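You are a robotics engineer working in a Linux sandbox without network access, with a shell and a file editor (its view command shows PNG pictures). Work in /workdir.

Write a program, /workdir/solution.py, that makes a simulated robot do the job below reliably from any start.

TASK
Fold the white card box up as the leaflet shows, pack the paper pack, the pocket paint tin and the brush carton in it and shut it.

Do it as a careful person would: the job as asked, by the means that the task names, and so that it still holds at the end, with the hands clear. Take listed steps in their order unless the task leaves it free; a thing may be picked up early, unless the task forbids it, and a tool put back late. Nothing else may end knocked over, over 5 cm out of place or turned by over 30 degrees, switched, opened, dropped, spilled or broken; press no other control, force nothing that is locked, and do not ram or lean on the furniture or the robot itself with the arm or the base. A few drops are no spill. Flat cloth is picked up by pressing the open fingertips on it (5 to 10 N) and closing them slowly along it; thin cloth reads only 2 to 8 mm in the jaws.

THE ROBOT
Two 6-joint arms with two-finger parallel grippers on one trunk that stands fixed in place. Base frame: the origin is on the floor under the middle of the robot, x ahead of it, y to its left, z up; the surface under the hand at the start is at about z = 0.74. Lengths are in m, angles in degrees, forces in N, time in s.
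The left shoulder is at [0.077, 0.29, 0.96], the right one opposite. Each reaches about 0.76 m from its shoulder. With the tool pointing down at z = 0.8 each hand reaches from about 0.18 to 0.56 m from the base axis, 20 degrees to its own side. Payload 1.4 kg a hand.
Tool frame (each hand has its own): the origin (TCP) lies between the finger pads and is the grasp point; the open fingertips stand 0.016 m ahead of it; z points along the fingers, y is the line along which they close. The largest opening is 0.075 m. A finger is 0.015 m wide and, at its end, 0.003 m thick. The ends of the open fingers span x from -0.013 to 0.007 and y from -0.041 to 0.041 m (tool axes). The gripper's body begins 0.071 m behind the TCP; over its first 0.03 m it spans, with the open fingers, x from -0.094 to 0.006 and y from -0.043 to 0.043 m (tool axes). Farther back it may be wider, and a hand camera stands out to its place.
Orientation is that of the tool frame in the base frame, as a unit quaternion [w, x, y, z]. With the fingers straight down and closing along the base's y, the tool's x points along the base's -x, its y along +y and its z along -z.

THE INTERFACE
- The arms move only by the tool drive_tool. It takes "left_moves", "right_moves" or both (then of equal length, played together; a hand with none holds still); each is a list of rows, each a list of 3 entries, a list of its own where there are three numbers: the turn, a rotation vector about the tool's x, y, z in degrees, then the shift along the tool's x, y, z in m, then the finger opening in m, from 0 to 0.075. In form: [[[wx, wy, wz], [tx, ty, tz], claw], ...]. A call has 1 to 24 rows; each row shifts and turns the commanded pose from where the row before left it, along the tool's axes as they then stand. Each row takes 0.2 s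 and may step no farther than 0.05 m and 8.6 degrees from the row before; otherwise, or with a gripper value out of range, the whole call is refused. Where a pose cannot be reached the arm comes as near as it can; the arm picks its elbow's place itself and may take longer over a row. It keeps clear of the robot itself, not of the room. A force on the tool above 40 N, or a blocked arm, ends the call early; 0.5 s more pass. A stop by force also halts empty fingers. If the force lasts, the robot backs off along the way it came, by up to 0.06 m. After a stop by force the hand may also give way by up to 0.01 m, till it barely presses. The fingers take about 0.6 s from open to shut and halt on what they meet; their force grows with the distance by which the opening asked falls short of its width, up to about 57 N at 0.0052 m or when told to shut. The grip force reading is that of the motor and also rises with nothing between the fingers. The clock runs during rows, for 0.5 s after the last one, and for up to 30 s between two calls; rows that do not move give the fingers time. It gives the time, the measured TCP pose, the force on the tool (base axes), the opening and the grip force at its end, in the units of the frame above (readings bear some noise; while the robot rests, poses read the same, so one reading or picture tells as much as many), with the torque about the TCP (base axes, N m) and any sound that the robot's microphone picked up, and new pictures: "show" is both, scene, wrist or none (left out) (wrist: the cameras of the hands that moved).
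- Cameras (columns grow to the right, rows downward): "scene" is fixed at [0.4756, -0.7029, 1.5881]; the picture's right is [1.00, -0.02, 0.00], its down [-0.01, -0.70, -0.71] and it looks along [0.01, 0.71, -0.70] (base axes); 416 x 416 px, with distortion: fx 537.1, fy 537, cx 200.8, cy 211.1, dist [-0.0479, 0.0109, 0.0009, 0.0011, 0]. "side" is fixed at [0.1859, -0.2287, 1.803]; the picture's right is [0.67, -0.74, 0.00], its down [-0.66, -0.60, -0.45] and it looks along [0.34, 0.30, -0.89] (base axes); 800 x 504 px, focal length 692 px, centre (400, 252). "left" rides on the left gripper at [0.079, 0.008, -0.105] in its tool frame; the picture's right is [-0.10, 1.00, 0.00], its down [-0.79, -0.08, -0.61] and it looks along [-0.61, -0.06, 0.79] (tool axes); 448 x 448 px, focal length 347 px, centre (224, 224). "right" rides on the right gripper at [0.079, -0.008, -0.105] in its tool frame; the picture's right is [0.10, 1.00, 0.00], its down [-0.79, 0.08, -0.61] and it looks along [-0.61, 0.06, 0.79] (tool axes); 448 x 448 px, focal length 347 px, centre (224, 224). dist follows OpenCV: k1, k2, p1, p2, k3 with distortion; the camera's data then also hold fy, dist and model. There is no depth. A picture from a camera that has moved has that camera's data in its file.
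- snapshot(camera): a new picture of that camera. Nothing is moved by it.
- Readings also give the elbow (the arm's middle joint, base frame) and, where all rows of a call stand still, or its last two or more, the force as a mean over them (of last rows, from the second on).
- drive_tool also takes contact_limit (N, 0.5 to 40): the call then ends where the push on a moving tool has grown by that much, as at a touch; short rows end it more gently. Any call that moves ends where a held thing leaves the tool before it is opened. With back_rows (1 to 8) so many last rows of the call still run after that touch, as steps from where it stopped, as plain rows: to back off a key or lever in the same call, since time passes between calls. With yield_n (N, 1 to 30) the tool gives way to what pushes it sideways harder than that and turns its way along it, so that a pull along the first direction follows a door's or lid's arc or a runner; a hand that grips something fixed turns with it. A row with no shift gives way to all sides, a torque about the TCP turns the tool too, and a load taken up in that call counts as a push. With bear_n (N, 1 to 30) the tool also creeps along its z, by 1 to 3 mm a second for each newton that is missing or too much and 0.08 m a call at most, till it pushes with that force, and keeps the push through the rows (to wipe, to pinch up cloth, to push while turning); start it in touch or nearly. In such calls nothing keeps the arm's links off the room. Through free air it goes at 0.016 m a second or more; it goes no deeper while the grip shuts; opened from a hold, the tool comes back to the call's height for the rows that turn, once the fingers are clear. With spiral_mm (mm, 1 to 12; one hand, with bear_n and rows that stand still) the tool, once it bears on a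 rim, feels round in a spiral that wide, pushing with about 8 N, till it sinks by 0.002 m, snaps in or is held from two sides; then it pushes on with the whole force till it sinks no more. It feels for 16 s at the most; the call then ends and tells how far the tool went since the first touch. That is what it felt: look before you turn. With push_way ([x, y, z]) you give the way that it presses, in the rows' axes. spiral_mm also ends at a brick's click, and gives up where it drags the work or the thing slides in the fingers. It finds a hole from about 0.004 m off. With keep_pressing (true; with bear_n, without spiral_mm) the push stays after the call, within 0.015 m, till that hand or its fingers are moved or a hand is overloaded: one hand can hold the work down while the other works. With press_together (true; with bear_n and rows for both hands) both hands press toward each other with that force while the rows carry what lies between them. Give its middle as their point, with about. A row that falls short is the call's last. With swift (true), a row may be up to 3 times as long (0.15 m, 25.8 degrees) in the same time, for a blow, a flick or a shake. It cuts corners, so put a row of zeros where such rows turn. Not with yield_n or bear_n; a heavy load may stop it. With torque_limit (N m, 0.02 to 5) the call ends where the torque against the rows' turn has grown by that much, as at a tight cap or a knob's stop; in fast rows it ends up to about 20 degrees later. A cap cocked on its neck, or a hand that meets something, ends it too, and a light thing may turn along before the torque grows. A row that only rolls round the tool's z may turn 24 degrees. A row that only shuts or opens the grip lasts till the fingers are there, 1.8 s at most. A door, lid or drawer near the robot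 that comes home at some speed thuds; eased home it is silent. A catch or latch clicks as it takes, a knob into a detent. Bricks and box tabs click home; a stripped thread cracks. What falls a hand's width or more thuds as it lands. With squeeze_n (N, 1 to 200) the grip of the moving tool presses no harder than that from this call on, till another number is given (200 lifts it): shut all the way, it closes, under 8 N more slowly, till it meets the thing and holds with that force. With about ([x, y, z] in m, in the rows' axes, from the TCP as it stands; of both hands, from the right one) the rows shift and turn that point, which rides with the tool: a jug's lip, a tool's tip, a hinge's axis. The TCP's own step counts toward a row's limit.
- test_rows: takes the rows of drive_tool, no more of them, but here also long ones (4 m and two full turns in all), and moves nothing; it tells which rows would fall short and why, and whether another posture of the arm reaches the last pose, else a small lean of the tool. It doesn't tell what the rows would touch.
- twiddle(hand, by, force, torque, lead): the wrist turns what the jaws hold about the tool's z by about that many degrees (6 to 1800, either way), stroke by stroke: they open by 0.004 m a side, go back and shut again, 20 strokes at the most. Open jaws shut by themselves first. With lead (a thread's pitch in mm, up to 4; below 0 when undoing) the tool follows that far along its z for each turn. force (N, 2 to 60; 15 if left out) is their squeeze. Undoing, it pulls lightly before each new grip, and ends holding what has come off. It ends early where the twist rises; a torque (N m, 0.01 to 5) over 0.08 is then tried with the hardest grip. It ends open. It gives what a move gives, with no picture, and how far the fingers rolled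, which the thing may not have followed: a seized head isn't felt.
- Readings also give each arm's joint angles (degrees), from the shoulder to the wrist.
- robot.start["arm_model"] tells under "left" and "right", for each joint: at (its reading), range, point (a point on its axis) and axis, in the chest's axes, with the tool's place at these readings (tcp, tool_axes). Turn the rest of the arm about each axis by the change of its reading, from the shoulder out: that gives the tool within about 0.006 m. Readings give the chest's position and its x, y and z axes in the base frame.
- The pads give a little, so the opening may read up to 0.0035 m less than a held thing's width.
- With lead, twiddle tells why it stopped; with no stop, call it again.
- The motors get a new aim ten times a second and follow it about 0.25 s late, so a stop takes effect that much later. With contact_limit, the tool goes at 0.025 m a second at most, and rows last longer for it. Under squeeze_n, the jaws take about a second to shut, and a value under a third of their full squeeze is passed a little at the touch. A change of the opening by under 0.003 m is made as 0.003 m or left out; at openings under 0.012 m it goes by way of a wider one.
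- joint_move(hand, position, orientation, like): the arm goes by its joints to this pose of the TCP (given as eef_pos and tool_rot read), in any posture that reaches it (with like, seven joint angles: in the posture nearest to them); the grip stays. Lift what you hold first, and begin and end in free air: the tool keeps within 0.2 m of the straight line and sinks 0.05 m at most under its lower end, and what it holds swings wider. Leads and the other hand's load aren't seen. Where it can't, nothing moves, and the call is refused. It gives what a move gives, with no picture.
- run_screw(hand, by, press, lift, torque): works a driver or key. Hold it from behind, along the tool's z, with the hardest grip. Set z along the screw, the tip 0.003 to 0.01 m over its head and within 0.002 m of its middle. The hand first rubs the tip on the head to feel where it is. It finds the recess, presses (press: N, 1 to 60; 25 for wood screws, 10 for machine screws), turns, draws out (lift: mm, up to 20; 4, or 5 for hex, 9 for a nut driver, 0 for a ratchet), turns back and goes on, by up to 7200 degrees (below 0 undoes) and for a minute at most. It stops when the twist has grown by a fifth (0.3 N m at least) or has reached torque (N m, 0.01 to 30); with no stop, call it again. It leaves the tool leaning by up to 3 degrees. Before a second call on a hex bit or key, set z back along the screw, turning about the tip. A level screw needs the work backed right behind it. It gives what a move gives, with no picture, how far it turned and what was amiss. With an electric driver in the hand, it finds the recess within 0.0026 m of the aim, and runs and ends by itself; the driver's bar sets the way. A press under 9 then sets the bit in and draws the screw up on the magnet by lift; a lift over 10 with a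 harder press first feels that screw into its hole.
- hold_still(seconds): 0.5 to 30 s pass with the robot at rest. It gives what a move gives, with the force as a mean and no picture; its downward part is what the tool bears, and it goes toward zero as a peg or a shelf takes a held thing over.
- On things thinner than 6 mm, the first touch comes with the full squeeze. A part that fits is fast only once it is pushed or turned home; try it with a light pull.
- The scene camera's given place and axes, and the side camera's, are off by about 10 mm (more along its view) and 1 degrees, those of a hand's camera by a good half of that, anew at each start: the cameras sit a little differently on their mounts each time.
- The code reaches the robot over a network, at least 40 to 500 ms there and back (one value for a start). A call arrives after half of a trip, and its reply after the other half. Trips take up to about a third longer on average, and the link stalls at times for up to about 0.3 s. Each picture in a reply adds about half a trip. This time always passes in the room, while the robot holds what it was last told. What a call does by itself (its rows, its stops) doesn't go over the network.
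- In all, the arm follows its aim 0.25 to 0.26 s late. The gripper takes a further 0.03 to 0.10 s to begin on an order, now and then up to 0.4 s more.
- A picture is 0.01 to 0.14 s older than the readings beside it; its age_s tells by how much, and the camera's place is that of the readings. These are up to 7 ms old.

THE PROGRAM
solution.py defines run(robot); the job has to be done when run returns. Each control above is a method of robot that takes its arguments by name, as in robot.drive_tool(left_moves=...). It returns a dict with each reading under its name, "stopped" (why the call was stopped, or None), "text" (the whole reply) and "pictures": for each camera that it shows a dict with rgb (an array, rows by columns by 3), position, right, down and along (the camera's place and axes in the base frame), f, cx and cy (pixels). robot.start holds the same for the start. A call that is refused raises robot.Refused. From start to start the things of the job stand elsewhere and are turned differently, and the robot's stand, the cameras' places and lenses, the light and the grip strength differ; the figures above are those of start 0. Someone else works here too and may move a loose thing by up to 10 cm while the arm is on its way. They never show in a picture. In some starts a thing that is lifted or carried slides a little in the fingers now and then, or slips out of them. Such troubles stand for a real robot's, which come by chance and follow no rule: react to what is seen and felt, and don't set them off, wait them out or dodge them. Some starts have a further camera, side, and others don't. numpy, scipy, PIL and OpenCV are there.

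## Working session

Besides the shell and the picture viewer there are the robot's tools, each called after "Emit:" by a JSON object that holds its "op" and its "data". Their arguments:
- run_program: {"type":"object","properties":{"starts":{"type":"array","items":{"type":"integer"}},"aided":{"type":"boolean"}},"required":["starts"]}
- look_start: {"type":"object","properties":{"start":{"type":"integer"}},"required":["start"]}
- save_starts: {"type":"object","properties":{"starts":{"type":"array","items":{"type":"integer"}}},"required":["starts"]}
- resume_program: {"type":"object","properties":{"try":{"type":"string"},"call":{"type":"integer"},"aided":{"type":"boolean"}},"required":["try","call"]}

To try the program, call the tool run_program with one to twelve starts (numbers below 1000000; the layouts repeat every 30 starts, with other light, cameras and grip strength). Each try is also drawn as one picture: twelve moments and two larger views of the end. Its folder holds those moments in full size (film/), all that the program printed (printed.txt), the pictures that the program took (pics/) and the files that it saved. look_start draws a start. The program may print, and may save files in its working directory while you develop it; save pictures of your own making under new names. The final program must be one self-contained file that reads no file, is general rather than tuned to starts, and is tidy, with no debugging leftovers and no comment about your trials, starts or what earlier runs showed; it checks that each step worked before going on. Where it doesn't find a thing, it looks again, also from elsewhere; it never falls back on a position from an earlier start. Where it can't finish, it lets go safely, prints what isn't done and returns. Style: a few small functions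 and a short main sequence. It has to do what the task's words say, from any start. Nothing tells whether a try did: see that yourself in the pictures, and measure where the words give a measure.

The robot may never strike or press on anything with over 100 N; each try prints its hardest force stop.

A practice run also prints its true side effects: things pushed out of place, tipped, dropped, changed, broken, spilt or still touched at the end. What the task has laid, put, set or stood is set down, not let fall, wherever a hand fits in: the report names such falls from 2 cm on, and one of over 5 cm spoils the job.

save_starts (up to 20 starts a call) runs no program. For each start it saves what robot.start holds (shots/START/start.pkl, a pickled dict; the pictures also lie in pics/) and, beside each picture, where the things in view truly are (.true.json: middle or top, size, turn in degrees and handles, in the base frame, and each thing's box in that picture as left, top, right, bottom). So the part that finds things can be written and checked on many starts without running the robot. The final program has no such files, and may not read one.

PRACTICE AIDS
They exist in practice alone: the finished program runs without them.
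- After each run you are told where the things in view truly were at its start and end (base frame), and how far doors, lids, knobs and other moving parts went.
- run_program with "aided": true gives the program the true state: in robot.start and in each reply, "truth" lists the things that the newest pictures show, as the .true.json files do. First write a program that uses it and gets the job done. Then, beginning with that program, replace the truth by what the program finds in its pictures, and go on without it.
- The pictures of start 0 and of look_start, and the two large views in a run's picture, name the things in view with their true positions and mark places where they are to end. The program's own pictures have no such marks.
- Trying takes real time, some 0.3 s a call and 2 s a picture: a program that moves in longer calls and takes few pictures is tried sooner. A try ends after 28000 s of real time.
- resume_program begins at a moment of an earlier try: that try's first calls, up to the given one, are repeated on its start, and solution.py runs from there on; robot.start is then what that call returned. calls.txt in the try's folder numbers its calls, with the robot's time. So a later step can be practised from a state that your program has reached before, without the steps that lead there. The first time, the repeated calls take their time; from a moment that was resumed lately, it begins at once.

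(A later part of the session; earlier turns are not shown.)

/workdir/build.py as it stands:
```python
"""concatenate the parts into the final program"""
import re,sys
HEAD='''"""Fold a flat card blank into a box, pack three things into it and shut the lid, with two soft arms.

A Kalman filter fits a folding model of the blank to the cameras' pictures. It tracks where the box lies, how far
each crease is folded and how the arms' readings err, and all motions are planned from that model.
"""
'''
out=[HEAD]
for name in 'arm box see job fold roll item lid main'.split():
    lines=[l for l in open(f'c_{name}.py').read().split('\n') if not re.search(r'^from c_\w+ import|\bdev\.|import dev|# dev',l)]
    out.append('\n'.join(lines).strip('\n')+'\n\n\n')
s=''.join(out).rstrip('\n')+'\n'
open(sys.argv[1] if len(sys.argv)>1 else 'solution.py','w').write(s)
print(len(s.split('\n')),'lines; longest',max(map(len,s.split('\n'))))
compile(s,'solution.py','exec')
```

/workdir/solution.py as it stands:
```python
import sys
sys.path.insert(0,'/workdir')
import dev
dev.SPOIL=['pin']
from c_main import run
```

View /tmp/c.png

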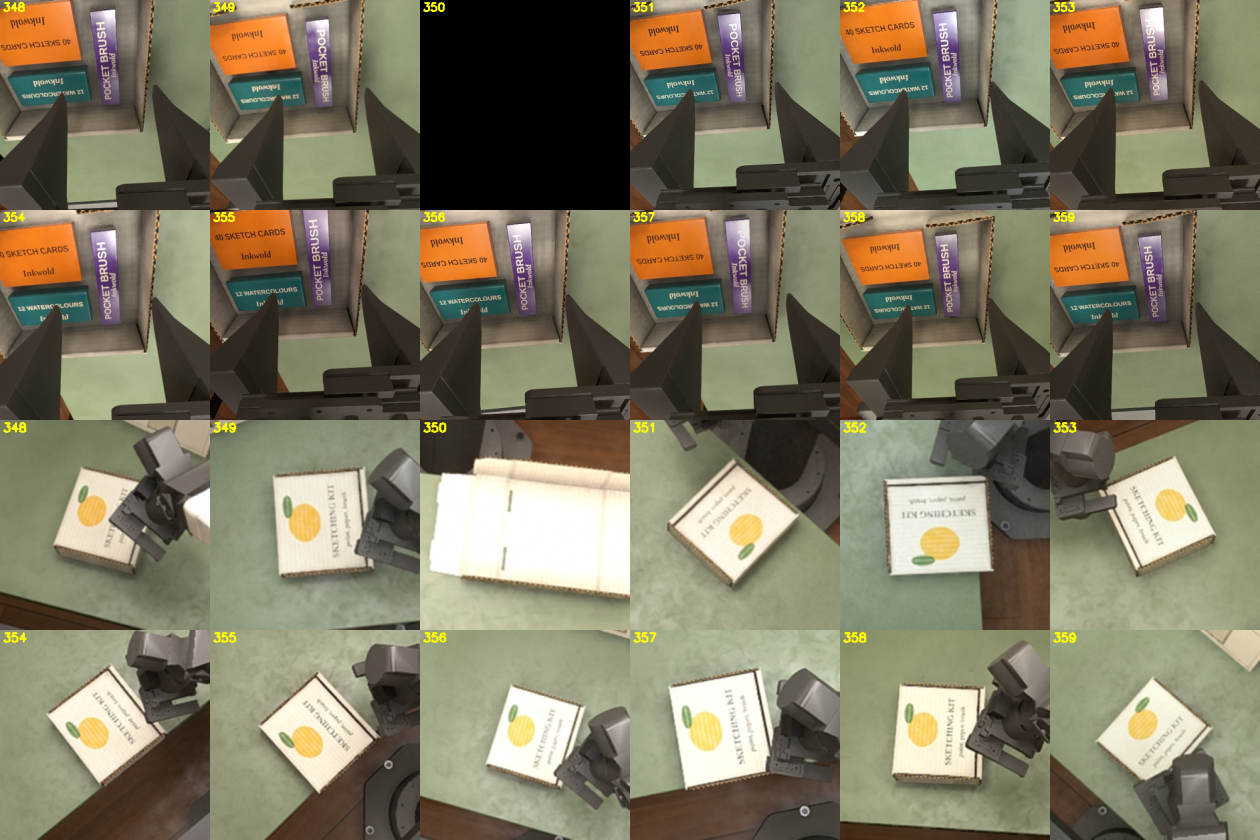

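Emit:
{"op": "run_program", "data": {"starts": [350]}}

```text
start 350: the program ran to its end; ended at 1360 s after 632 calls; force stops 0; side effects: none; picture: runs/159_start350/film.png
truly, at the start (base frame, m): white card box middle [0.508, 0.093, 0.741], turned 24.0 degrees; paper pack middle [0.612, -0.276, 0.748], turned -148.0 degrees; white card box inside top [0.508, 0.094, 0.743], turned 24.0 degrees; pocket paint tin middle [0.476, -0.137, 0.749], turned 144.0 degrees; brush carton middle [0.649, -0.147, 0.748], turned 102.0 degrees; white card box left back ear middle [0.366, 0.14, 0.741], turned to 0.0 degrees (shut 90.0, open 0.0); white card box left side middle [0.406, 0.048, 0.741], turned to 0.0 degrees (shut 90.0, open 0.0); white card box left lid wing middle [0.335, 0.236, 0.741], turned to 0.0 degrees (shut 90.0, open 0.0); white card box back wall middle [0.467, 0.186, 0.741], turned to -0.0 degrees (shut 90.0, open 0.0); white card box left front ear middle [0.448, -0.046, 0.741], turned to -0.0 degrees (shut 90.0, open 0.0); white card box lid middle [0.429, 0.274, 0.741], turned to -0.0 degrees (shut 90.0, open 0.0); white card box front wall middle [0.549, -0.001, 0.741], turned to -0.0 degrees (shut 90.0, open 0.0); white card box wall top middle [0.561, -0.027, 0.741], turned to -0.0 degrees (shut 90.0, open 0.0); white card box lid flap middle [0.391, 0.358, 0.741], turned to 0.0 degrees (shut 90.0, open 0.0); white card box inner wall middle [0.572, -0.052, 0.741], turned to -0.0 degrees (shut 90.0, open 0.0); white card box right back ear middle [0.57, 0.23, 0.741], turned to 0.0 degrees (shut 90.0, open 0.0)
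truly, at the end (base frame, m): white card box middle [0.416, 0.145, 0.741], turned 3.0 degrees; white card box inside top [0.416, 0.147, 0.743], turned 3.0 degrees; pocket paint tin middle [0.395, 0.119, 0.752], turned -177.0 degrees; brush carton middle [0.465, 0.147, 0.751], turned -88.0 degrees; white card box left back ear middle [0.353, 0.215, 0.767], turned to 89.7 degrees (shut 90.0, open 0.0); white card box back wall middle [0.412, 0.223, 0.767], turned to 87.6 degrees (shut 90.0, open 0.0); white card box left lid wing middle [0.333, 0.145, 0.77], turned to 89.2 degrees (shut 90.0, open 0.0); white card box left side middle [0.329, 0.141, 0.767], turned to 89.7 degrees (shut 90.0, open 0.0); white card box right back ear middle [0.47, 0.222, 0.767], turned to 89.7 degrees (shut 90.0, open 0.0); white card box lid middle [0.415, 0.152, 0.789], turned to 94.5 degrees (shut 90.0, open 0.0); white page block middle [0.584, 0.616, 0.801], turned 0.0 degrees
truly, parts that move: white card box left back ear turns from 90 (shut) to 0 (open) degrees: 0 at the start, -1.1 to 160.3 on the way, 89.7 at the end; white card box left side turns from 90 (shut) to 0 (open) degrees: 0 at the start, 0 to 134.8 on the way, 89.7 at the end; white card box left lid wing turns from 90 (shut) to 0 (open) degrees: 0 at the start, 0 to 153.4 on the way, 89.2 at the end; white card box back wall turns from 90 (shut) to 0 (open) degrees: -0 at the start, -1.5 to 90.5 on the way, 87.6 at the end; white card box left front ear turns from 90 (shut) to 0 (open) degrees: -0 at the start, -1.4 to 154 on the way, 89.6 at the end; white card box lid turns from 90 (shut) to 0 (open) degrees: -0 at the start, -0.7 to 95 on the way, 94.5 at the end; white card box front wall turns from 90 (shut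) to 0 (open) degrees: -0 at the start, -1.5 to 91.5 on the way, 89.5 at the end; white card box wall top turns from 90 (shut) to 0 (open) degrees: -0 at the start, -0.1 to 87.2 on the way, 85.9 at the end
```

```bash
cd /workdir && grep -E "pin miss|SPOILT|Trouble|Not done|folded" runs/159_start350/log.txt | cut -c1-70; python3 build.py && python3 -m py_compile solution.py && cp solution.py sol_160.py; grep -cE "\bdev\b|open\(|pickle|truth" solution.py; diff sol_149.py solution.py | grep -c '^[<>]'; grep -n "def pin" -A 16 solution.py; sed -n 1,16p solution.py
```

```text
   pin miss right [-15.3  -4.4 -12.5] [3.1, 4.3, 15.4] [ 39.5  49.3 10
SPOILT pin
   pin miss right [-10.    1.1  -0.6] [3.3, 3.2, 15.1] [ 39.7  50.2 10
   pin miss right [-19.7  -2.  -10.1] [2.2, 3.9, 14.6] [ 46.   41.7 11
   pin miss right [-11.4   5.8  -0.8] [1.8, 4.6, 16.9] [ 45.9  43.3 11
   pin miss right [-17.1  -0.8  -9.6] [2.5, 6.0, 13.7] [ 40.8  36.1 13
   pin miss right [-13.4  -8.4 -11.9] [4.3, 3.4, 14.0] [ 31.6  46.3 10
   pin miss left [-3.2  5.1 -0.2] [2.6, 1.4, 17.9] [ -0.8  42.3 103.3 
The box is folded, packed and shut.
1948 lines; longest 132
0
49
1006:    def pin(self, arm, point, R, push, way):
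1007-        """Hold the card down with the shut fingertips, which come in from the side."""
1008-        self.travel(arm, point + 0.05 * UP - way, R, 0.0)
1009-        hover = point + 0.012 * UP
1010-        for tolerance in (0.018, 0.03):
1011-            self.move(arm, hover, push=FREE, step=0.02)
1012-            self.follow({arm: [(point - 0.003 * UP, R), (point, R, None, wrench(push))]}, step=0.008)
1013-            miss = arm.pose[0] - point
1014-            if miss[2] > 0.008:
1015-                break
1016-            if np.linalg.norm(miss[:2]) < tolerance:
1017-                return
1018-            point = point + miss[2] * UP             # a hand that meets the card lower than reckoned drifts aside
1019-        raise Failed(f"the {arm.name} hand cannot hold the box down")
1020-
1021-    def unpin(self, arm, way):
1022-        tip = arm.goal[0]
--
1133:def pinch(bot, arm, crease):
1134-    """Close the jaws on a raised panel while they lift it; gives how far from the crease they hold it, or None."""
1135-    R = crease.hand(0)
1136-    floor = 0.028 if "side" in crease.name and bot.box["front"] > 80 else 0.004      # stay above what is packed
1137-    depth = min(crease.arc(crease.angle, crease.width, 1.4)[2] - TABLE - floor, 0.03)
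1138-
1139-    def pose(angle, gap=None):
1140-        slant = np.radians(angle)
1141-        gap = depth / np.tan(slant) + CARD / np.sin(slant) if gap is None else gap
1142-        return crease.arc(angle, crease.width, 1.4) - depth * UP - crease.out * gap / 2, R, max(gap - 0.003, 0)
1143-
1144-    tip = pose(crease.angle, OPEN - 0.026)[0]
1145-    bot.follow({arm: [(np.r_[tip[:2], arm.goal[0][2]], R, OPEN), (tip,)]}, step=0.015)
1146-    angles = np.degrees(np.arctan2(1, np.linspace(1 / np.tan(np.radians(crease.angle)), 0, 9)))
1147-    bot.follow({arm: [pose(angle) for angle in angles]}, step=0.012)
1148-    bot.follow({arm: [(None, None, 0.0)] * 4})
1149-    return crease.width - 1000 * depth if arm.width > 0.001 else None
"""Fold a flat card blank into a box, pack three things into it and shut the lid, with two soft arms.

A Kalman filter fits a folding model of the blank to the cameras' pictures. It tracks where the box lies, how far
each crease is folded and how the arms' readings err, and all motions are planned from that model.
"""
import contextlib
import itertools
import re

import cv2
import numpy as np
from scipy.ndimage import map_coordinates
from scipy.spatial.transform import Rotation

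TABLE = 0.74
OPEN = 0.075
```

Emit:
{"op": "run_program", "data": {"starts": [360,361,362,363,364,365,366,367,368,369,370,371]}}

```text
start 360: the program ran to its end; ended at 1272 s after 619 calls; force stops 0; side effects: none; picture: runs/160_start360/film.png
truly, at the start (base frame, m): white card box middle [0.475, 0.132, 0.741], turned 18.0 degrees; paper pack middle [0.602, -0.117, 0.748], turned 167.0 degrees; white card box inside top [0.474, 0.134, 0.743], turned 18.0 degrees; pocket paint tin middle [0.498, -0.129, 0.749], turned -110.0 degrees; brush carton middle [0.69, -0.189, 0.748], turned 177.0 degrees; white card box left back ear middle [0.337, 0.193, 0.741], turned to 0.0 degrees (shut 90.0, open 0.0); white card box left side middle [0.368, 0.097, 0.741], turned to 0.0 degrees (shut 90.0, open 0.0); white card box back wall middle [0.443, 0.229, 0.741], turned to -0.0 degrees (shut 90.0, open 0.0); white card box left lid wing middle [0.316, 0.292, 0.741], turned to 0.0 degrees (shut 90.0, open 0.0); white card box lid middle [0.413, 0.32, 0.741], turned to -0.0 degrees (shut 90.0, open 0.0); white card box left front ear middle [0.401, 0.0, 0.741], turned to -0.0 degrees (shut 90.0, open 0.0); white card box front wall middle [0.506, 0.035, 0.741], turned to -0.0 degrees (shut 90.0, open 0.0); white card box right back ear middle [0.549, 0.263, 0.741], turned to 0.0 degrees (shut 90.0, open 0.0); white card box right side middle [0.581, 0.167, 0.741], turned to -0.0 degrees (shut 90.0, open 0.0); white card box wall top middle [0.515, 0.008, 0.741], turned to -0.0 degrees (shut 90.0, open 0.0); white card box right lid wing middle [0.508, 0.355, 0.741], turned to 0.0 degrees (shut 90.0, open 0.0)
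truly, at the end (base frame, m): white card box middle [0.414, 0.14, 0.741], turned -1.0 degrees; paper pack middle [0.392, 0.176, 0.751], turned 179.0 degrees; white card box inside top [0.414, 0.142, 0.743], turned -1.0 degrees; pocket paint tin middle [0.392, 0.115, 0.752], turned 178.0 degrees; brush carton middle [0.463, 0.139, 0.751], turned 89.0 degrees; white card box left back ear middle [0.357, 0.215, 0.767], turned to 89.6 degrees (shut 90.0, open 0.0); white card box back wall middle [0.415, 0.218, 0.767], turned to 87.6 degrees (shut 90.0, open 0.0); white card box left lid wing middle [0.331, 0.146, 0.771], turned to 87.9 degrees (shut 90.0, open 0.0); white card box left side middle [0.327, 0.142, 0.767], turned to 89.7 degrees (shut 90.0, open 0.0); white card box right back ear middle [0.474, 0.213, 0.767], turned to 89.7 degrees (shut 90.0, open 0.0); white card box lid middle [0.414, 0.147, 0.79], turned to 93.8 degrees (shut 90.0, open 0.0)
truly, parts that move: white card box left back ear turns from 90 (shut) to 0 (open) degrees: 0 at the start, -6.8 to 160.7 on the way, 89.6 at the end; white card box left side turns from 90 (shut) to 0 (open) degrees: 0 at the start, 0 to 137.8 on the way, 89.7 at the end; white card box back wall turns from 90 (shut) to 0 (open) degrees: -0 at the start, -1.3 to 90.5 on the way, 87.6 at the end; white card box left lid wing turns from 90 (shut) to 0 (open) degrees: 0 at the start, 0 to 153.2 on the way, 87.9 at the end; white card box lid turns from 90 (shut) to 0 (open) degrees: -0 at the start, -1 to 95 on the way, 93.8 at the end; white card box left front ear turns from 90 (shut) to 0 (open) degrees: -0 at the start, -6.8 to 153.7 on the way, 89.6 at the end; white card box front wall turns from 90 (shut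) to 0 (open) degrees: -0 at the start, -1.7 to 91.2 on the way, 89.5 at the end; white card box right back ear turns from 90 (shut) to 0 (open) degrees: 0 at the start, -11.9 to 166.5 on the way, 89.7 at the end
The box is folded, packed and shut.

start 361: the program ran to its end; ended at 1154 s after 616 calls; force stops 0; side effects: none; picture: runs/160_start361/film.png
truly, at the start (base frame, m): white card box middle [0.436, 0.172, 0.741], turned 2.0 degrees; paper pack middle [0.46, -0.147, 0.748], turned -83.0 degrees; white card box inside top [0.436, 0.174, 0.743], turned 2.0 degrees; pocket paint tin middle [0.348, -0.155, 0.749], turned -93.0 degrees; brush carton middle [0.58, -0.144, 0.748], turned 17.0 degrees; white card box left side middle [0.325, 0.169, 0.741], turned to 0.0 degrees (shut 90.0, open 0.0); white card box left front ear middle [0.328, 0.066, 0.741], turned to -0.0 degrees (shut 90.0, open 0.0); white card box front wall middle [0.439, 0.07, 0.741], turned to -0.0 degrees (shut 90.0, open 0.0); white card box wall top middle [0.44, 0.042, 0.741], turned to -0.0 degrees (shut 90.0, open 0.0); white card box left back ear middle [0.322, 0.27, 0.741], turned to 0.0 degrees (shut 90.0, open 0.0); white card box inner wall middle [0.441, 0.014, 0.741], turned to -0.0 degrees (shut 90.0, open 0.0); white card box back wall middle [0.433, 0.274, 0.741], turned to -0.0 degrees (shut 90.0, open 0.0); white card box right side middle [0.548, 0.176, 0.741], turned to 0.0 degrees (shut 90.0, open 0.0); white card box right front ear middle [0.551, 0.073, 0.741], turned to -0.0 degrees (shut 90.0, open 0.0); white card box left lid wing middle [0.329, 0.37, 0.741], turned to 0.0 degrees (shut 90.0, open 0.0); white card box lid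 middle [0.43, 0.37, 0.741], turned to 0.0 degrees (shut 90.0, open 0.0)
truly, at the end (base frame, m): white card box middle [0.406, 0.156, 0.741], turned 2.0 degrees; paper pack middle [0.385, 0.189, 0.751], turned -179.0 degrees; pocket paint tin middle [0.384, 0.128, 0.752], turned -179.0 degrees; brush carton middle [0.456, 0.156, 0.751], turned -89.0 degrees; brass thumb nut middle [0.319, 0.7, 0.746], turned -90.0 degrees; white card box left back ear middle [0.345, 0.228, 0.767], turned to 89.4 degrees (shut 90.0, open 0.0); white card box back wall middle [0.404, 0.234, 0.767], turned to 87.5 degrees (shut 90.0, open 0.0); brass thumb nut middle [0.319, 0.76, 0.746], turned -90.0 degrees; white page block middle [0.484, 0.666, 0.801], turned 0.0 degrees; white card box left lid wing middle [0.323, 0.158, 0.771], turned to 89.2 degrees (shut 90.0, open 0.0); white card box left side middle [0.319, 0.154, 0.767], turned to 89.5 degrees (shut 90.0, open 0.0); blue divider middle [0.49, 0.711, 0.801], turned 0.0 degrees; white card box right back ear middle [0.462, 0.231, 0.767], turned to 89.4 degrees (shut 90.0, open 0.0); white card box lid middle [0.406, 0.163, 0.79], turned to 93.8 degrees (shut 90.0, open 0.0); slotted block middle [0.484, 0.71, 0.753], turned -90.0 degrees; brown page block middle [0.484, 0.754, 0.801], turned 0.0 degrees
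truly, parts that move: white card box left side turns from 90 (shut) to 0 (open) degrees: 0 at the start, 0 to 135.4 on the way, 89.5 at the end; white card box left front ear turns from 90 (shut) to 0 (open) degrees: -0 at the start, -2.1 to 153.7 on the way, 89.6 at the end; white card box front wall turns from 90 (shut) to 0 (open) degrees: -0 at the start, -1.2 to 90.8 on the way, 89.4 at the end; white card box wall top turns from 90 (shut) to 0 (open) degrees: -0 at the start, -0.1 to 92.8 on the way, 91.4 at the end; white card box left back ear turns from 90 (shut) to 0 (open) degrees: 0 at the start, -2.1 to 159.8 on the way, 89.4 at the end; white card box inner wall turns from 90 (shut) to 0 (open) degrees: -0 at the start, -0 to 122.4 on the way, 87.8 at the end; white card box back wall turns from 90 (shut) to 0 (open) degrees: -0 at the start, -1.3 to 90.5 on the way, 87.5 at the end; white card box right side turns from 90 (shut) to 0 (open) degrees: 0 at the start, 0 to 140.1 on the way, 89.5 at the end
The box is folded, packed and shut.

start 362: the program ran to its end; ended at 1334 s after 653 calls; force stops 0; side effects: none; picture: runs/160_start362/film.png
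truly, at the start (base frame, m): white card box middle [0.55, 0.295, 0.741], turned 35.0 degrees; paper pack middle [0.544, -0.012, 0.748], turned -94.0 degrees; white card box inside top [0.549, 0.296, 0.743], turned 35.0 degrees; pocket paint tin middle [0.433, 0.028, 0.749], turned 117.0 degrees; brush carton middle [0.703, -0.062, 0.748], turned 9.0 degrees; white card box left back ear middle [0.4, 0.314, 0.741], turned to 0.0 degrees (shut 90.0, open 0.0); white card box left side middle [0.458, 0.231, 0.741], turned to 0.0 degrees (shut 90.0, open 0.0); white card box left lid wing middle [0.352, 0.402, 0.741], turned to 0.0 degrees (shut 90.0, open 0.0); white card box left front ear middle [0.516, 0.147, 0.741], turned to -0.0 degrees (shut 90.0, open 0.0); white card box back wall middle [0.492, 0.378, 0.741], turned to -0.0 degrees (shut 90.0, open 0.0); white card box lid middle [0.437, 0.458, 0.741], turned to -0.0 degrees (shut 90.0, open 0.0); white card box front wall middle [0.608, 0.211, 0.741], turned to -0.0 degrees (shut 90.0, open 0.0); white card box wall top middle [0.624, 0.188, 0.741], turned to -0.0 degrees (shut 90.0, open 0.0); white card box lid flap middle [0.384, 0.533, 0.741], turned to 0.0 degrees (shut 90.0, open 0.0); white card box inner wall middle [0.64, 0.165, 0.741], turned to -0.0 degrees (shut 90.0, open 0.0); white card box right back ear middle [0.583, 0.441, 0.741], turned to 0.0 degrees (shut 90.0, open 0.0)
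truly, at the end (base frame, m): white card box middle [0.414, 0.141, 0.741], turned -1.0 degrees; paper pack middle [0.392, 0.178, 0.751], turned 179.0 degrees; white card box inside top [0.414, 0.143, 0.743], turned -1.0 degrees; pocket paint tin middle [0.393, 0.118, 0.752], turned 0.0 degrees; brush carton middle [0.465, 0.151, 0.751], turned -91.0 degrees; white card box left back ear middle [0.357, 0.216, 0.767], turned to 89.9 degrees (shut 90.0, open 0.0); white card box back wall middle [0.415, 0.219, 0.767], turned to 87.7 degrees (shut 90.0, open 0.0); white card box left lid wing middle [0.331, 0.148, 0.769], turned to 87.9 degrees (shut 90.0, open 0.0); white card box left side middle [0.327, 0.143, 0.767], turned to 89.7 degrees (shut 90.0, open 0.0); white card box right back ear middle [0.474, 0.214, 0.767], turned to 89.9 degrees (shut 90.0, open 0.0); white card box lid middle [0.414, 0.148, 0.788], turned to 94.9 degrees (shut 90.0, open 0.0)
truly, parts that move: white card box left back ear turns from 90 (shut) to 0 (open) degrees: 0 at the start, -2.1 to 160.3 on the way, 89.9 at the end; white card box left side turns from 90 (shut) to 0 (open) degrees: 0 at the start, 0 to 135.4 on the way, 89.7 at the end; white card box left lid wing turns from 90 (shut) to 0 (open) degrees: 0 at the start, 0 to 154.9 on the way, 87.9 at the end; white card box left front ear turns from 90 (shut) to 0 (open) degrees: -0 at the start, -2.1 to 153.2 on the way, 89.6 at the end; white card box back wall turns from 90 (shut) to 0 (open) degrees: -0 at the start, -1.4 to 90.6 on the way, 87.7 at the end; white card box lid turns from 90 (shut) to 0 (open) degrees: -0 at the start, -0.8 to 95 on the way, 94.9 at the end; white card box front wall turns from 90 (shut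) to 0 (open) degrees: -0 at the start, -0.6 to 91.9 on the way, 89.5 at the end; white card box wall top turns from 90 (shut) to 0 (open) degrees: -0 at the start, -0.1 to 93.8 on the way, 93.7 at the end
The box is folded, packed and shut.

start 363: the program ran to its end; ended at 1288 s after 671 calls; force stops 1, the hardest at 45 N; side effects: none; picture: runs/160_start363/film.png
truly, at the start (base frame, m): white card box middle [0.448, 0.217, 0.741], turned 25.0 degrees; paper pack middle [0.453, -0.08, 0.748], turned 85.0 degrees; white card box inside top [0.448, 0.218, 0.743], turned 25.0 degrees; pocket paint tin middle [0.339, -0.091, 0.749], turned -176.0 degrees; brush carton middle [0.568, -0.048, 0.748], turned 17.0 degrees; white card box left side middle [0.347, 0.17, 0.741], turned to 0.0 degrees (shut 90.0, open 0.0); white card box left front ear middle [0.389, 0.077, 0.741], turned to -0.0 degrees (shut 90.0, open 0.0); white card box left back ear middle [0.305, 0.263, 0.741], turned to 0.0 degrees (shut 90.0, open 0.0); white card box front wall middle [0.491, 0.124, 0.741], turned to -0.0 degrees (shut 90.0, open 0.0); white card box back wall middle [0.406, 0.309, 0.741], turned to -0.0 degrees (shut 90.0, open 0.0); white card box wall top middle [0.502, 0.098, 0.741], turned to -0.0 degrees (shut 90.0, open 0.0); white card box inner wall middle [0.514, 0.073, 0.741], turned to -0.0 degrees (shut 90.0, open 0.0); white card box left lid wing middle [0.273, 0.358, 0.741], turned to 0.0 degrees (shut 90.0, open 0.0); white card box lid middle [0.366, 0.397, 0.741], turned to 0.0 degrees (shut 90.0, open 0.0); white card box right side middle [0.55, 0.263, 0.741], turned to 0.0 degrees (shut 90.0, open 0.0); white card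 box right front ear middle [0.592, 0.17, 0.741], turned to -0.0 degrees (shut 90.0, open 0.0)
truly, at the end (base frame, m): white card box middle [0.413, 0.154, 0.741], turned -1.0 degrees; white card box inside top [0.413, 0.156, 0.743], turned -1.0 degrees; pocket paint tin middle [0.391, 0.127, 0.752], turned 180.0 degrees; brush carton middle [0.461, 0.15, 0.751], turned -90.0 degrees; white card box left back ear middle [0.355, 0.228, 0.767], turned to 90.0 degrees (shut 90.0, open 0.0); white card box back wall middle [0.414, 0.232, 0.767], turned to 87.7 degrees (shut 90.0, open 0.0); white card box left lid wing middle [0.331, 0.16, 0.769], turned to 90.0 degrees (shut 90.0, open 0.0); white card box left side middle [0.326, 0.155, 0.767], turned to 89.7 degrees (shut 90.0, open 0.0); white page block middle [0.484, 0.716, 0.801], turned 0.0 degrees; white card box right back ear middle [0.472, 0.227, 0.767], turned to 90.0 degrees (shut 90.0, open 0.0); white card box lid middle [0.413, 0.161, 0.788], turned to 94.9 degrees (shut 90.0, open 0.0); blue divider middle [0.49, 0.761, 0.801], turned 0.0 degrees
truly, parts that move: white card box left side turns from 90 (shut) to 0 (open) degrees: 0 at the start, 0 to 134.3 on the way, 89.7 at the end; white card box left front ear turns from 90 (shut) to 0 (open) degrees: -0 at the start, -0.6 to 152.5 on the way, 89.6 at the end; white card box left back ear turns from 90 (shut) to 0 (open) degrees: 0 at the start, -0.7 to 159.8 on the way, 90 at the end; white card box front wall turns from 90 (shut) to 0 (open) degrees: -0 at the start, -1.2 to 90.8 on the way, 89.5 at the end; white card box back wall turns from 90 (shut) to 0 (open) degrees: -0 at the start, -1.8 to 90.5 on the way, 87.7 at the end; white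 card box wall top turns from 90 (shut) to 0 (open) degrees: -0 at the start, -0.1 to 93.8 on the way, 93.7 at the end; white card box inner wall turns from 90 (shut) to 0 (open) degrees: -0 at the start, -0 to 121.9 on the way, 86.7 at the end; white card box left lid wing turns from 90 (shut) to 0 (open) degrees: 0 at the start, 0 to 155.8 on the way, 90 at the end
The box is folded, packed and shut.

start 364: the program ran to its end; ended at 528 s after 205 calls; force stops 0; side effects: none; picture: runs/160_start364/film.png
truly, at the start (base frame, m): white card box middle [0.435, 0.203, 0.741], turned 10.0 degrees; paper pack middle [0.315, -0.061, 0.748], turned -128.0 degrees; white card box inside top [0.435, 0.205, 0.743], turned 10.0 degrees; pocket paint tin middle [0.247, -0.206, 0.749], turned -55.0 degrees; brush carton middle [0.45, -0.212, 0.748], turned -170.0 degrees; white card box left side middle [0.325, 0.184, 0.741], turned to 0.0 degrees (shut 90.0, open 0.0); white card box left front ear middle [0.342, 0.083, 0.741], turned to -0.0 degrees (shut 90.0, open 0.0); white card box left back ear middle [0.309, 0.284, 0.741], turned to 0.0 degrees (shut 90.0, open 0.0); white card box front wall middle [0.452, 0.102, 0.741], turned to -0.0 degrees (shut 90.0, open 0.0); white card box back wall middle [0.419, 0.303, 0.741], turned to -0.0 degrees (shut 90.0, open 0.0); white card box wall top middle [0.457, 0.074, 0.741], turned to -0.0 degrees (shut 90.0, open 0.0); white card box inner wall middle [0.462, 0.047, 0.741], turned to 0.0 degrees (shut 90.0, open 0.0); white card box right side middle [0.546, 0.221, 0.741], turned to 0.0 degrees (shut 90.0, open 0.0); white card box left lid wing middle [0.302, 0.385, 0.741], turned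 to 0.0 degrees (shut 90.0, open 0.0); white card box right front ear middle [0.562, 0.12, 0.741], turned to -0.0 degrees (shut 90.0, open 0.0); white card box lid middle [0.403, 0.398, 0.741], turned to 0.0 degrees (shut 90.0, open 0.0)
truly, at the end (base frame, m): white card box middle [0.419, 0.235, 0.742], turned 0.0 degrees; paper pack middle [0.315, -0.061, 0.748], turned -128.0 degrees; white card box inside top [0.419, 0.237, 0.743], turned 0.0 degrees; pocket paint tin middle [0.247, -0.206, 0.749], turned -55.0 degrees; brush carton middle [0.45, -0.212, 0.748], turned -170.0 degrees; white card box left lid wing middle [0.318, 0.437, 0.742], turned to 0.0 degrees (shut 90.0, open 0.0); white card box left back ear middle [0.316, 0.337, 0.76], turned to 0.0 degrees (shut 90.0, open 0.0); brass thumb nut middle [0.269, 0.65, 0.746], turned -90.0 degrees; white card box lid middle [0.419, 0.434, 0.741], turned to 0.0 degrees (shut 90.0, open 0.0); white page block middle [0.434, 0.616, 0.801], turned 0.0 degrees; white card box lid flap middle [0.419, 0.526, 0.741], turned to 0.0 degrees (shut 90.0, open 0.0); brass thumb nut middle [0.269, 0.71, 0.746], turned -90.0 degrees; white card box left side middle [0.316, 0.235, 0.76], turned to 47.7 degrees (shut 90.0, open 0.0); blue divider middle [0.44, 0.661, 0.801], turned 0.0 degrees; white card box back wall middle [0.419, 0.337, 0.742], turned to -0.0 degrees (shut 90.0, open 0.0); brown page block middle [0.434, 0.704, 0.801], turned 0.0 degrees
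truly, parts that move: white card box left side turns from 90 (shut) to 0 (open) degrees: 0 at the start, 0 to 85.6 on the way, 47.7 at the end; white card box left front ear turns from 90 (shut) to 0 (open) degrees: -0 at the start, -0 to -0 on the way, 0 at the end; white card box left back ear turns from 90 (shut) to 0 (open) degrees: 0 at the start, 0 to 0 on the way, 0 at the end; white card box front wall turns from 90 (shut) to 0 (open) degrees: -0 at the start, -0 to 0.2 on the way, 0.1 at the end; white card box back wall turns from 90 (shut) to 0 (open) degrees: -0 at the start, -0.1 to -0 on the way, -0 at the end; white card box wall top turns from 90 (shut) to 0 (open) degrees: -0 at the start, -0 to -0 on the way, -0 at the end; white card box inner wall turns from 90 (shut) to 0 (open) degrees: 0 at the start, 0 to 0 on the way, -0 at the end; white card box right side turns from 90 (shut) to 0 (open) degrees: 0 at the start, 0 to 0.9 on the way, 0.9 at the end
Trouble: the paint tin is not to be seen
Trouble: the paint tin is not to be seen
Trouble: the paint tin is not to be seen
Not done: make room for folding, fold the right side, fold the left side, fold the left back ear, fold the right back ear, fold the right front ear, fold the left front ear, crease the inner wall, roll in the front wall, fold the wings and flap, pack the paper pack, pack the paint tin, pack the brush carton, shut the box, press the front edge home

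start 365: the program ran to its end; ended at 1276 s after 634 calls; force stops 0; side effects: none; picture: runs/160_start365/film.png
truly, at the start (base frame, m): white card box middle [0.391, 0.192, 0.741], turned 7.0 degrees; paper pack middle [0.422, -0.097, 0.748], turned 174.0 degrees; white card box inside top [0.391, 0.194, 0.743], turned 7.0 degrees; pocket paint tin middle [0.295, -0.016, 0.749], turned -99.0 degrees; brush carton middle [0.48, -0.009, 0.748], turned 22.0 degrees; white card box left side middle [0.28, 0.179, 0.741], turned to 0.0 degrees (shut 90.0, open 0.0); white card box left front ear middle [0.293, 0.077, 0.741], turned to -0.0 degrees (shut 90.0, open 0.0); white card box front wall middle [0.403, 0.091, 0.741], turned to -0.0 degrees (shut 90.0, open 0.0); white card box left back ear middle [0.269, 0.279, 0.741], turned to 0.0 degrees (shut 90.0, open 0.0); white card box inner wall middle [0.41, 0.035, 0.741], turned to -0.0 degrees (shut 90.0, open 0.0); white card box wall top middle [0.407, 0.063, 0.741], turned to -0.0 degrees (shut 90.0, open 0.0); white card box back wall middle [0.379, 0.293, 0.741], turned to -0.0 degrees (shut 90.0, open 0.0); white card box right side middle [0.502, 0.205, 0.741], turned to 0.0 degrees (shut 90.0, open 0.0); white card box right front ear middle [0.514, 0.103, 0.741], turned to -0.0 degrees (shut 90.0, open 0.0); white card box left lid wing middle [0.267, 0.38, 0.741], turned to 0.0 degrees (shut 90.0, open 0.0); white card box right back ear middle [0.49, 0.306, 0.741], turned to 0.0 degrees (shut 90.0, open 0.0)
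truly, at the end (base frame, m): white card box middle [0.405, 0.148, 0.741], turned 1.0 degrees; paper pack middle [0.384, 0.182, 0.751], turned -180.0 degrees; pocket paint tin middle [0.381, 0.122, 0.752], turned -179.0 degrees; brush carton middle [0.455, 0.152, 0.751], turned -89.0 degrees; white card box left back ear middle [0.344, 0.22, 0.767], turned to 89.4 degrees (shut 90.0, open 0.0); white card box back wall middle [0.403, 0.225, 0.767], turned to 87.5 degrees (shut 90.0, open 0.0); white card box left lid wing middle [0.322, 0.15, 0.771], turned to 87.9 degrees (shut 90.0, open 0.0); white card box left side middle [0.318, 0.146, 0.767], turned to 89.5 degrees (shut 90.0, open 0.0); white page block middle [0.484, 0.716, 0.801], turned 0.0 degrees; white card box right back ear middle [0.462, 0.222, 0.767], turned to 89.4 degrees (shut 90.0, open 0.0); white card box lid middle [0.405, 0.155, 0.79], turned to 93.5 degrees (shut 90.0, open 0.0); blue divider middle [0.49, 0.761, 0.801], turned 0.0 degrees
truly, parts that move: white card box left side turns from 90 (shut) to 0 (open) degrees: 0 at the start, 0 to 135.9 on the way, 89.5 at the end; white card box left front ear turns from 90 (shut) to 0 (open) degrees: -0 at the start, -2.8 to 154.2 on the way, 89.6 at the end; white card box front wall turns from 90 (shut) to 0 (open) degrees: -0 at the start, -0.6 to 91.3 on the way, 89.4 at the end; white card box left back ear turns from 90 (shut) to 0 (open) degrees: 0 at the start, -2.8 to 160.3 on the way, 89.4 at the end; white card box inner wall turns from 90 (shut) to 0 (open) degrees: -0 at the start, -0 to 123.8 on the way, 91.1 at the end; white card box wall top turns from 90 (shut) to 0 (open) degrees: -0 at the start, -0.1 to 89 on the way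, 88.1 at the end; white card box back wall turns from 90 (shut) to 0 (open) degrees: -0 at the start, -1.2 to 90.5 on the way, 87.5 at the end; white card box right side turns from 90 (shut) to 0 (open) degrees: 0 at the start, 0 to 140.7 on the way, 89.6 at the end
The box is folded, packed and shut.

start 366: the program ran to its end; ended at 1156 s after 614 calls; force stops 0; side effects: none; picture: runs/160_start366/film.png
truly, at the start (base frame, m): white card box middle [0.404, 0.084, 0.741], turned 2.0 degrees; paper pack middle [0.381, -0.217, 0.748], turned 167.0 degrees; white card box inside top [0.404, 0.086, 0.743], turned 2.0 degrees; pocket paint tin middle [0.246, -0.172, 0.749], turned -12.0 degrees; brush carton middle [0.505, -0.221, 0.748], turned 44.0 degrees; white card box left side middle [0.292, 0.079, 0.741], turned to 0.0 degrees (shut 90.0, open 0.0); white card box left back ear middle [0.288, 0.18, 0.741], turned to 0.0 degrees (shut 90.0, open 0.0); white card box left front ear middle [0.297, -0.023, 0.741], turned to -0.0 degrees (shut 90.0, open 0.0); white card box back wall middle [0.4, 0.186, 0.741], turned to -0.0 degrees (shut 90.0, open 0.0); white card box front wall middle [0.408, -0.018, 0.741], turned to -0.0 degrees (shut 90.0, open 0.0); white card box left lid wing middle [0.294, 0.281, 0.741], turned to 0.0 degrees (shut 90.0, open 0.0); white card box wall top middle [0.409, -0.046, 0.741], turned to -0.0 degrees (shut 90.0, open 0.0); white card box inner wall middle [0.41, -0.074, 0.741], turned to -0.0 degrees (shut 90.0, open 0.0); white card box lid middle [0.395, 0.282, 0.741], turned to 0.0 degrees (shut 90.0, open 0.0); white card box right side middle [0.515, 0.089, 0.741], turned to 0.0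 degrees (shut 90.0, open 0.0); white card box right back ear middle [0.511, 0.19, 0.741], turned to 0.0 degrees (shut 90.0, open 0.0)
truly, at the end (base frame, m): white card box middle [0.417, 0.158, 0.741], turned -1.0 degrees; paper pack middle [0.394, 0.193, 0.751], turned 178.0 degrees; pocket paint tin middle [0.391, 0.134, 0.752], turned -2.0 degrees; brush carton middle [0.469, 0.159, 0.751], turned -91.0 degrees; white page block middle [0.434, 0.566, 0.801], turned 0.0 degrees; slotted block middle [0.434, 0.61, 0.753], turned -90.0 degrees; white card box left back ear middle [0.36, 0.233, 0.767], turned to 89.4 degrees (shut 90.0, open 0.0); white card box back wall middle [0.419, 0.236, 0.767], turned to 87.6 degrees (shut 90.0, open 0.0); white card box left side middle [0.33, 0.161, 0.767], turned to 89.7 degrees (shut 90.0, open 0.0); white card box lid middle [0.417, 0.165, 0.79], turned to 93.7 degrees (shut 90.0, open 0.0); white card box right back ear middle [0.477, 0.23, 0.767], turned to 89.4 degrees (shut 90.0, open 0.0)
truly, parts that move: white card box left side turns from 90 (shut) to 0 (open) degrees: 0 at the start, 0 to 135.6 on the way, 89.7 at the end; white card box left back ear turns from 90 (shut) to 0 (open) degrees: 0 at the start, -2.4 to 161 on the way, 89.4 at the end; white card box left front ear turns from 90 (shut) to 0 (open) degrees: -0 at the start, -2.5 to 153.6 on the way, 89.6 at the end; white card box back wall turns from 90 (shut) to 0 (open) degrees: -0 at the start, -1.3 to 90.5 on the way, 87.6 at the end; white card box front wall turns from 90 (shut) to 0 (open) degrees: -0 at the start, -3.1 to 90.8 on the way, 89.5 at the end; white card box left lid wing turns from 90 (shut) to 0 (open) degrees: 0 at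 the start, 0 to 157.4 on the way, 90.4 at the end; white card box wall top turns from 90 (shut) to 0 (open) degrees: -0 at the start, -0 to 93.8 on the way, 93.2 at the end; white card box inner wall turns from 90 (shut) to 0 (open) degrees: -0 at the start, -0 to 123.3 on the way, 86.7 at the end
The box is folded, packed and shut.

start 367: the program ran to its end; ended at 1182 s after 648 calls; force stops 0; side effects: none; picture: runs/160_start367/film.png
truly, at the start (base frame, m): white card box middle [0.442, 0.291, 0.741], turned 141.0 degrees; paper pack middle [0.483, -0.062, 0.748], turned 162.0 degrees; white card box inside top [0.441, 0.289, 0.743], turned 141.0 degrees; pocket paint tin middle [0.327, -0.148, 0.749], turned 128.0 degrees; brush carton middle [0.609, -0.11, 0.748], turned 85.0 degrees; white card box back wall middle [0.379, 0.211, 0.741], turned to -0.0 degrees (shut 90.0, open 0.0); white card box right back ear middle [0.292, 0.281, 0.741], turned to 0.0 degrees (shut 90.0, open 0.0); white card box right lid wing middle [0.237, 0.197, 0.741], turned to 0.0 degrees (shut 90.0, open 0.0); white card box lid middle [0.318, 0.136, 0.741], turned to 0.0 degrees (shut 90.0, open 0.0); white card box right side middle [0.355, 0.36, 0.741], turned to 0.0 degrees (shut 90.0, open 0.0); white card box left back ear middle [0.466, 0.142, 0.741], turned to 0.0 degrees (shut 90.0, open 0.0); white card box left lid wing middle [0.395, 0.07, 0.741], turned to 0.0 degrees (shut 90.0, open 0.0); white card box lid flap middle [0.261, 0.064, 0.741], turned to 0.0 degrees (shut 90.0, open 0.0); white card box left side middle [0.529, 0.221, 0.741], turned to -0.0 degrees (shut 90.0, open 0.0); white card box front wall middle [0.506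, 0.37, 0.741], turned to -0.0 degrees (shut 90.0, open 0.0); white card box right front ear middle [0.419, 0.44, 0.741], turned to -0.0 degrees (shut 90.0, open 0.0)
truly, at the end (base frame, m): white card box middle [0.394, 0.164, 0.741], turned 1.0 degrees; paper pack middle [0.365, 0.198, 0.751], turned -179.0 degrees; white card box inside top [0.394, 0.165, 0.743], turned 1.0 degrees; pocket paint tin middle [0.372, 0.136, 0.752], turned -179.0 degrees; brush carton middle [0.443, 0.17, 0.751], turned -89.0 degrees; brass thumb nut middle [0.319, 0.7, 0.746], turned -90.0 degrees; white card box left back ear middle [0.334, 0.236, 0.767], turned to 89.4 degrees (shut 90.0, open 0.0); white card box back wall middle [0.393, 0.241, 0.767], turned to 87.6 degrees (shut 90.0, open 0.0); brass thumb nut middle [0.319, 0.76, 0.746], turned -90.0 degrees; white card box left lid wing middle [0.311, 0.166, 0.77], turned to 87.9 degrees (shut 90.0, open 0.0); white page block middle [0.484, 0.666, 0.801], turned 0.0 degrees; white card box left side middle [0.308, 0.162, 0.767], turned to 89.7 degrees (shut 90.0, open 0.0); white card box lid middle [0.394, 0.171, 0.79], turned to 94.0 degrees (shut 90.0, open 0.0); white card box right back ear middle [0.451, 0.238, 0.767], turned to 89.4 degrees (shut 90.0, open 0.0); blue divider middle [0.49, 0.711, 0.801], turned 0.0 degrees; slotted block middle [0.484, 0.71, 0.753], turned -90.0 degrees
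truly, parts that move: white card box back wall turns from 90 (shut) to 0 (open) degrees: -0 at the start, -1.3 to 90.5 on the way, 87.6 at the end; white card box right back ear turns from 90 (shut) to 0 (open) degrees: 0 at the start, -10.5 to 165.5 on the way, 89.4 at the end; white card box right lid wing turns from 90 (shut) to 0 (open) degrees: 0 at the start, 0 to 160.2 on the way, 88.5 at the end; white card box lid turns from 90 (shut) to 0 (open) degrees: 0 at the start, -1 to 95 on the way, 94 at the end; white card box right side turns from 90 (shut) to 0 (open) degrees: 0 at the start, 0 to 139.6 on the way, 89.7 at the end; white card box left back ear turns from 90 (shut) to 0 (open) degrees: 0 at the start, -9.5 to 159.9 on the way, 89.4 at the end; white card box left lid wing turns from 90 (shut) to 0 (open) degrees: 0 at the start, 0 to 151.7 on the way, 87.9 at the end; white card box lid flap turns from 90 (shut) to 0 (open) degrees: 0 at the start, 0 to 109.5 on the way, 84.4 at the end
The box is folded, packed and shut.

start 368: the program ran to its end; ended at 1383 s after 701 calls; force stops 0; side effects: none; picture: runs/160_start368/film.png
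truly, at the start (base frame, m): white card box middle [0.443, 0.182, 0.741], turned 10.0 degrees; paper pack middle [0.426, -0.094, 0.748], turned -82.0 degrees; white card box inside top [0.442, 0.183, 0.743], turned 10.0 degrees; pocket paint tin middle [0.323, -0.041, 0.749], turned -122.0 degrees; brush carton middle [0.584, -0.065, 0.748], turned 116.0 degrees; white card box left side middle [0.333, 0.162, 0.741], turned to 0.0 degrees (shut 90.0, open 0.0); white card box left front ear middle [0.351, 0.061, 0.741], turned to -0.0 degrees (shut 90.0, open 0.0); white card box left back ear middle [0.315, 0.262, 0.741], turned to 0.0 degrees (shut 90.0, open 0.0); white card box inner wall middle [0.47, 0.026, 0.741], turned to 0.0 degrees (shut 90.0, open 0.0); white card box front wall middle [0.46, 0.081, 0.741], turned to -0.0 degrees (shut 90.0, open 0.0); white card box wall top middle [0.465, 0.053, 0.741], turned to -0.0 degrees (shut 90.0, open 0.0); white card box back wall middle [0.425, 0.282, 0.741], turned to -0.0 degrees (shut 90.0, open 0.0); white card box left lid wing middle [0.308, 0.362, 0.741], turned to 0.0 degrees (shut 90.0, open 0.0); white card box right side middle [0.553, 0.201, 0.741], turned to 0.0 degrees (shut 90.0, open 0.0); white card box lid middle [0.408, 0.377, 0.741], turned to 0.0 degrees (shut 90.0, open 0.0); white card box right front ear middle [0.57, 0.1, 0.741], turned to -0.0 degrees (shut 90.0, open 0.0)
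truly, at the end (base frame, m): white card box middle [0.413, 0.147, 0.741], turned 0.0 degrees; pocket paint tin middle [0.391, 0.12, 0.752], turned 180.0 degrees; brush carton middle [0.463, 0.157, 0.755], turned 90.0 degrees; white card box left back ear middle [0.355, 0.221, 0.767], turned to 89.4 degrees (shut 90.0, open 0.0); brass thumb nut middle [0.319, 0.75, 0.746], turned -90.0 degrees; white card box back wall middle [0.414, 0.225, 0.767], turned to 87.5 degrees (shut 90.0, open 0.0); white card box left lid wing middle [0.331, 0.152, 0.772], turned to 89.1 degrees (shut 90.0, open 0.0); white card box left side middle [0.327, 0.147, 0.767], turned to 89.5 degrees (shut 90.0, open 0.0); white page block middle [0.484, 0.716, 0.801], turned 0.0 degrees; white card box right back ear middle [0.472, 0.22, 0.767], turned to 89.4 degrees (shut 90.0, open 0.0); white card box lid middle [0.413, 0.154, 0.791], turned to 93.1 degrees (shut 90.0, open 0.0); brass thumb nut middle [0.319, 0.81, 0.746], turned -90.0 degrees; blue divider middle [0.49, 0.761, 0.801], turned 0.0 degrees
truly, parts that move: white card box left side turns from 90 (shut) to 0 (open) degrees: 0 at the start, 0 to 136.5 on the way, 89.5 at the end; white card box left front ear turns from 90 (shut) to 0 (open) degrees: -0 at the start, -4.1 to 153.9 on the way, 89.6 at the end; white card box left back ear turns from 90 (shut) to 0 (open) degrees: 0 at the start, -4.1 to 160.4 on the way, 89.4 at the end; white card box inner wall turns from 90 (shut) to 0 (open) degrees: 0 at the start, 0 to 123.3 on the way, 87.8 at the end; white card box front wall turns from 90 (shut) to 0 (open) degrees: -0 at the start, -2 to 91.5 on the way, 89.4 at the end; white card box wall top turns from 90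 (shut) to 0 (open) degrees: -0 at the start, -0.1 to 92.7 on the way, 91.4 at the end; white card box back wall turns from 90 (shut) to 0 (open) degrees: -0 at the start, -1.3 to 90.5 on the way, 87.5 at the end; white card box left lid wing turns from 90 (shut) to 0 (open) degrees: 0 at the start, 0 to 153.6 on the way, 89.1 at the end
The box is folded, packed and shut.

start 369: the program ran to its end; ended at 1331 s after 653 calls; force stops 0; side effects: none; picture: runs/160_start369/film.png
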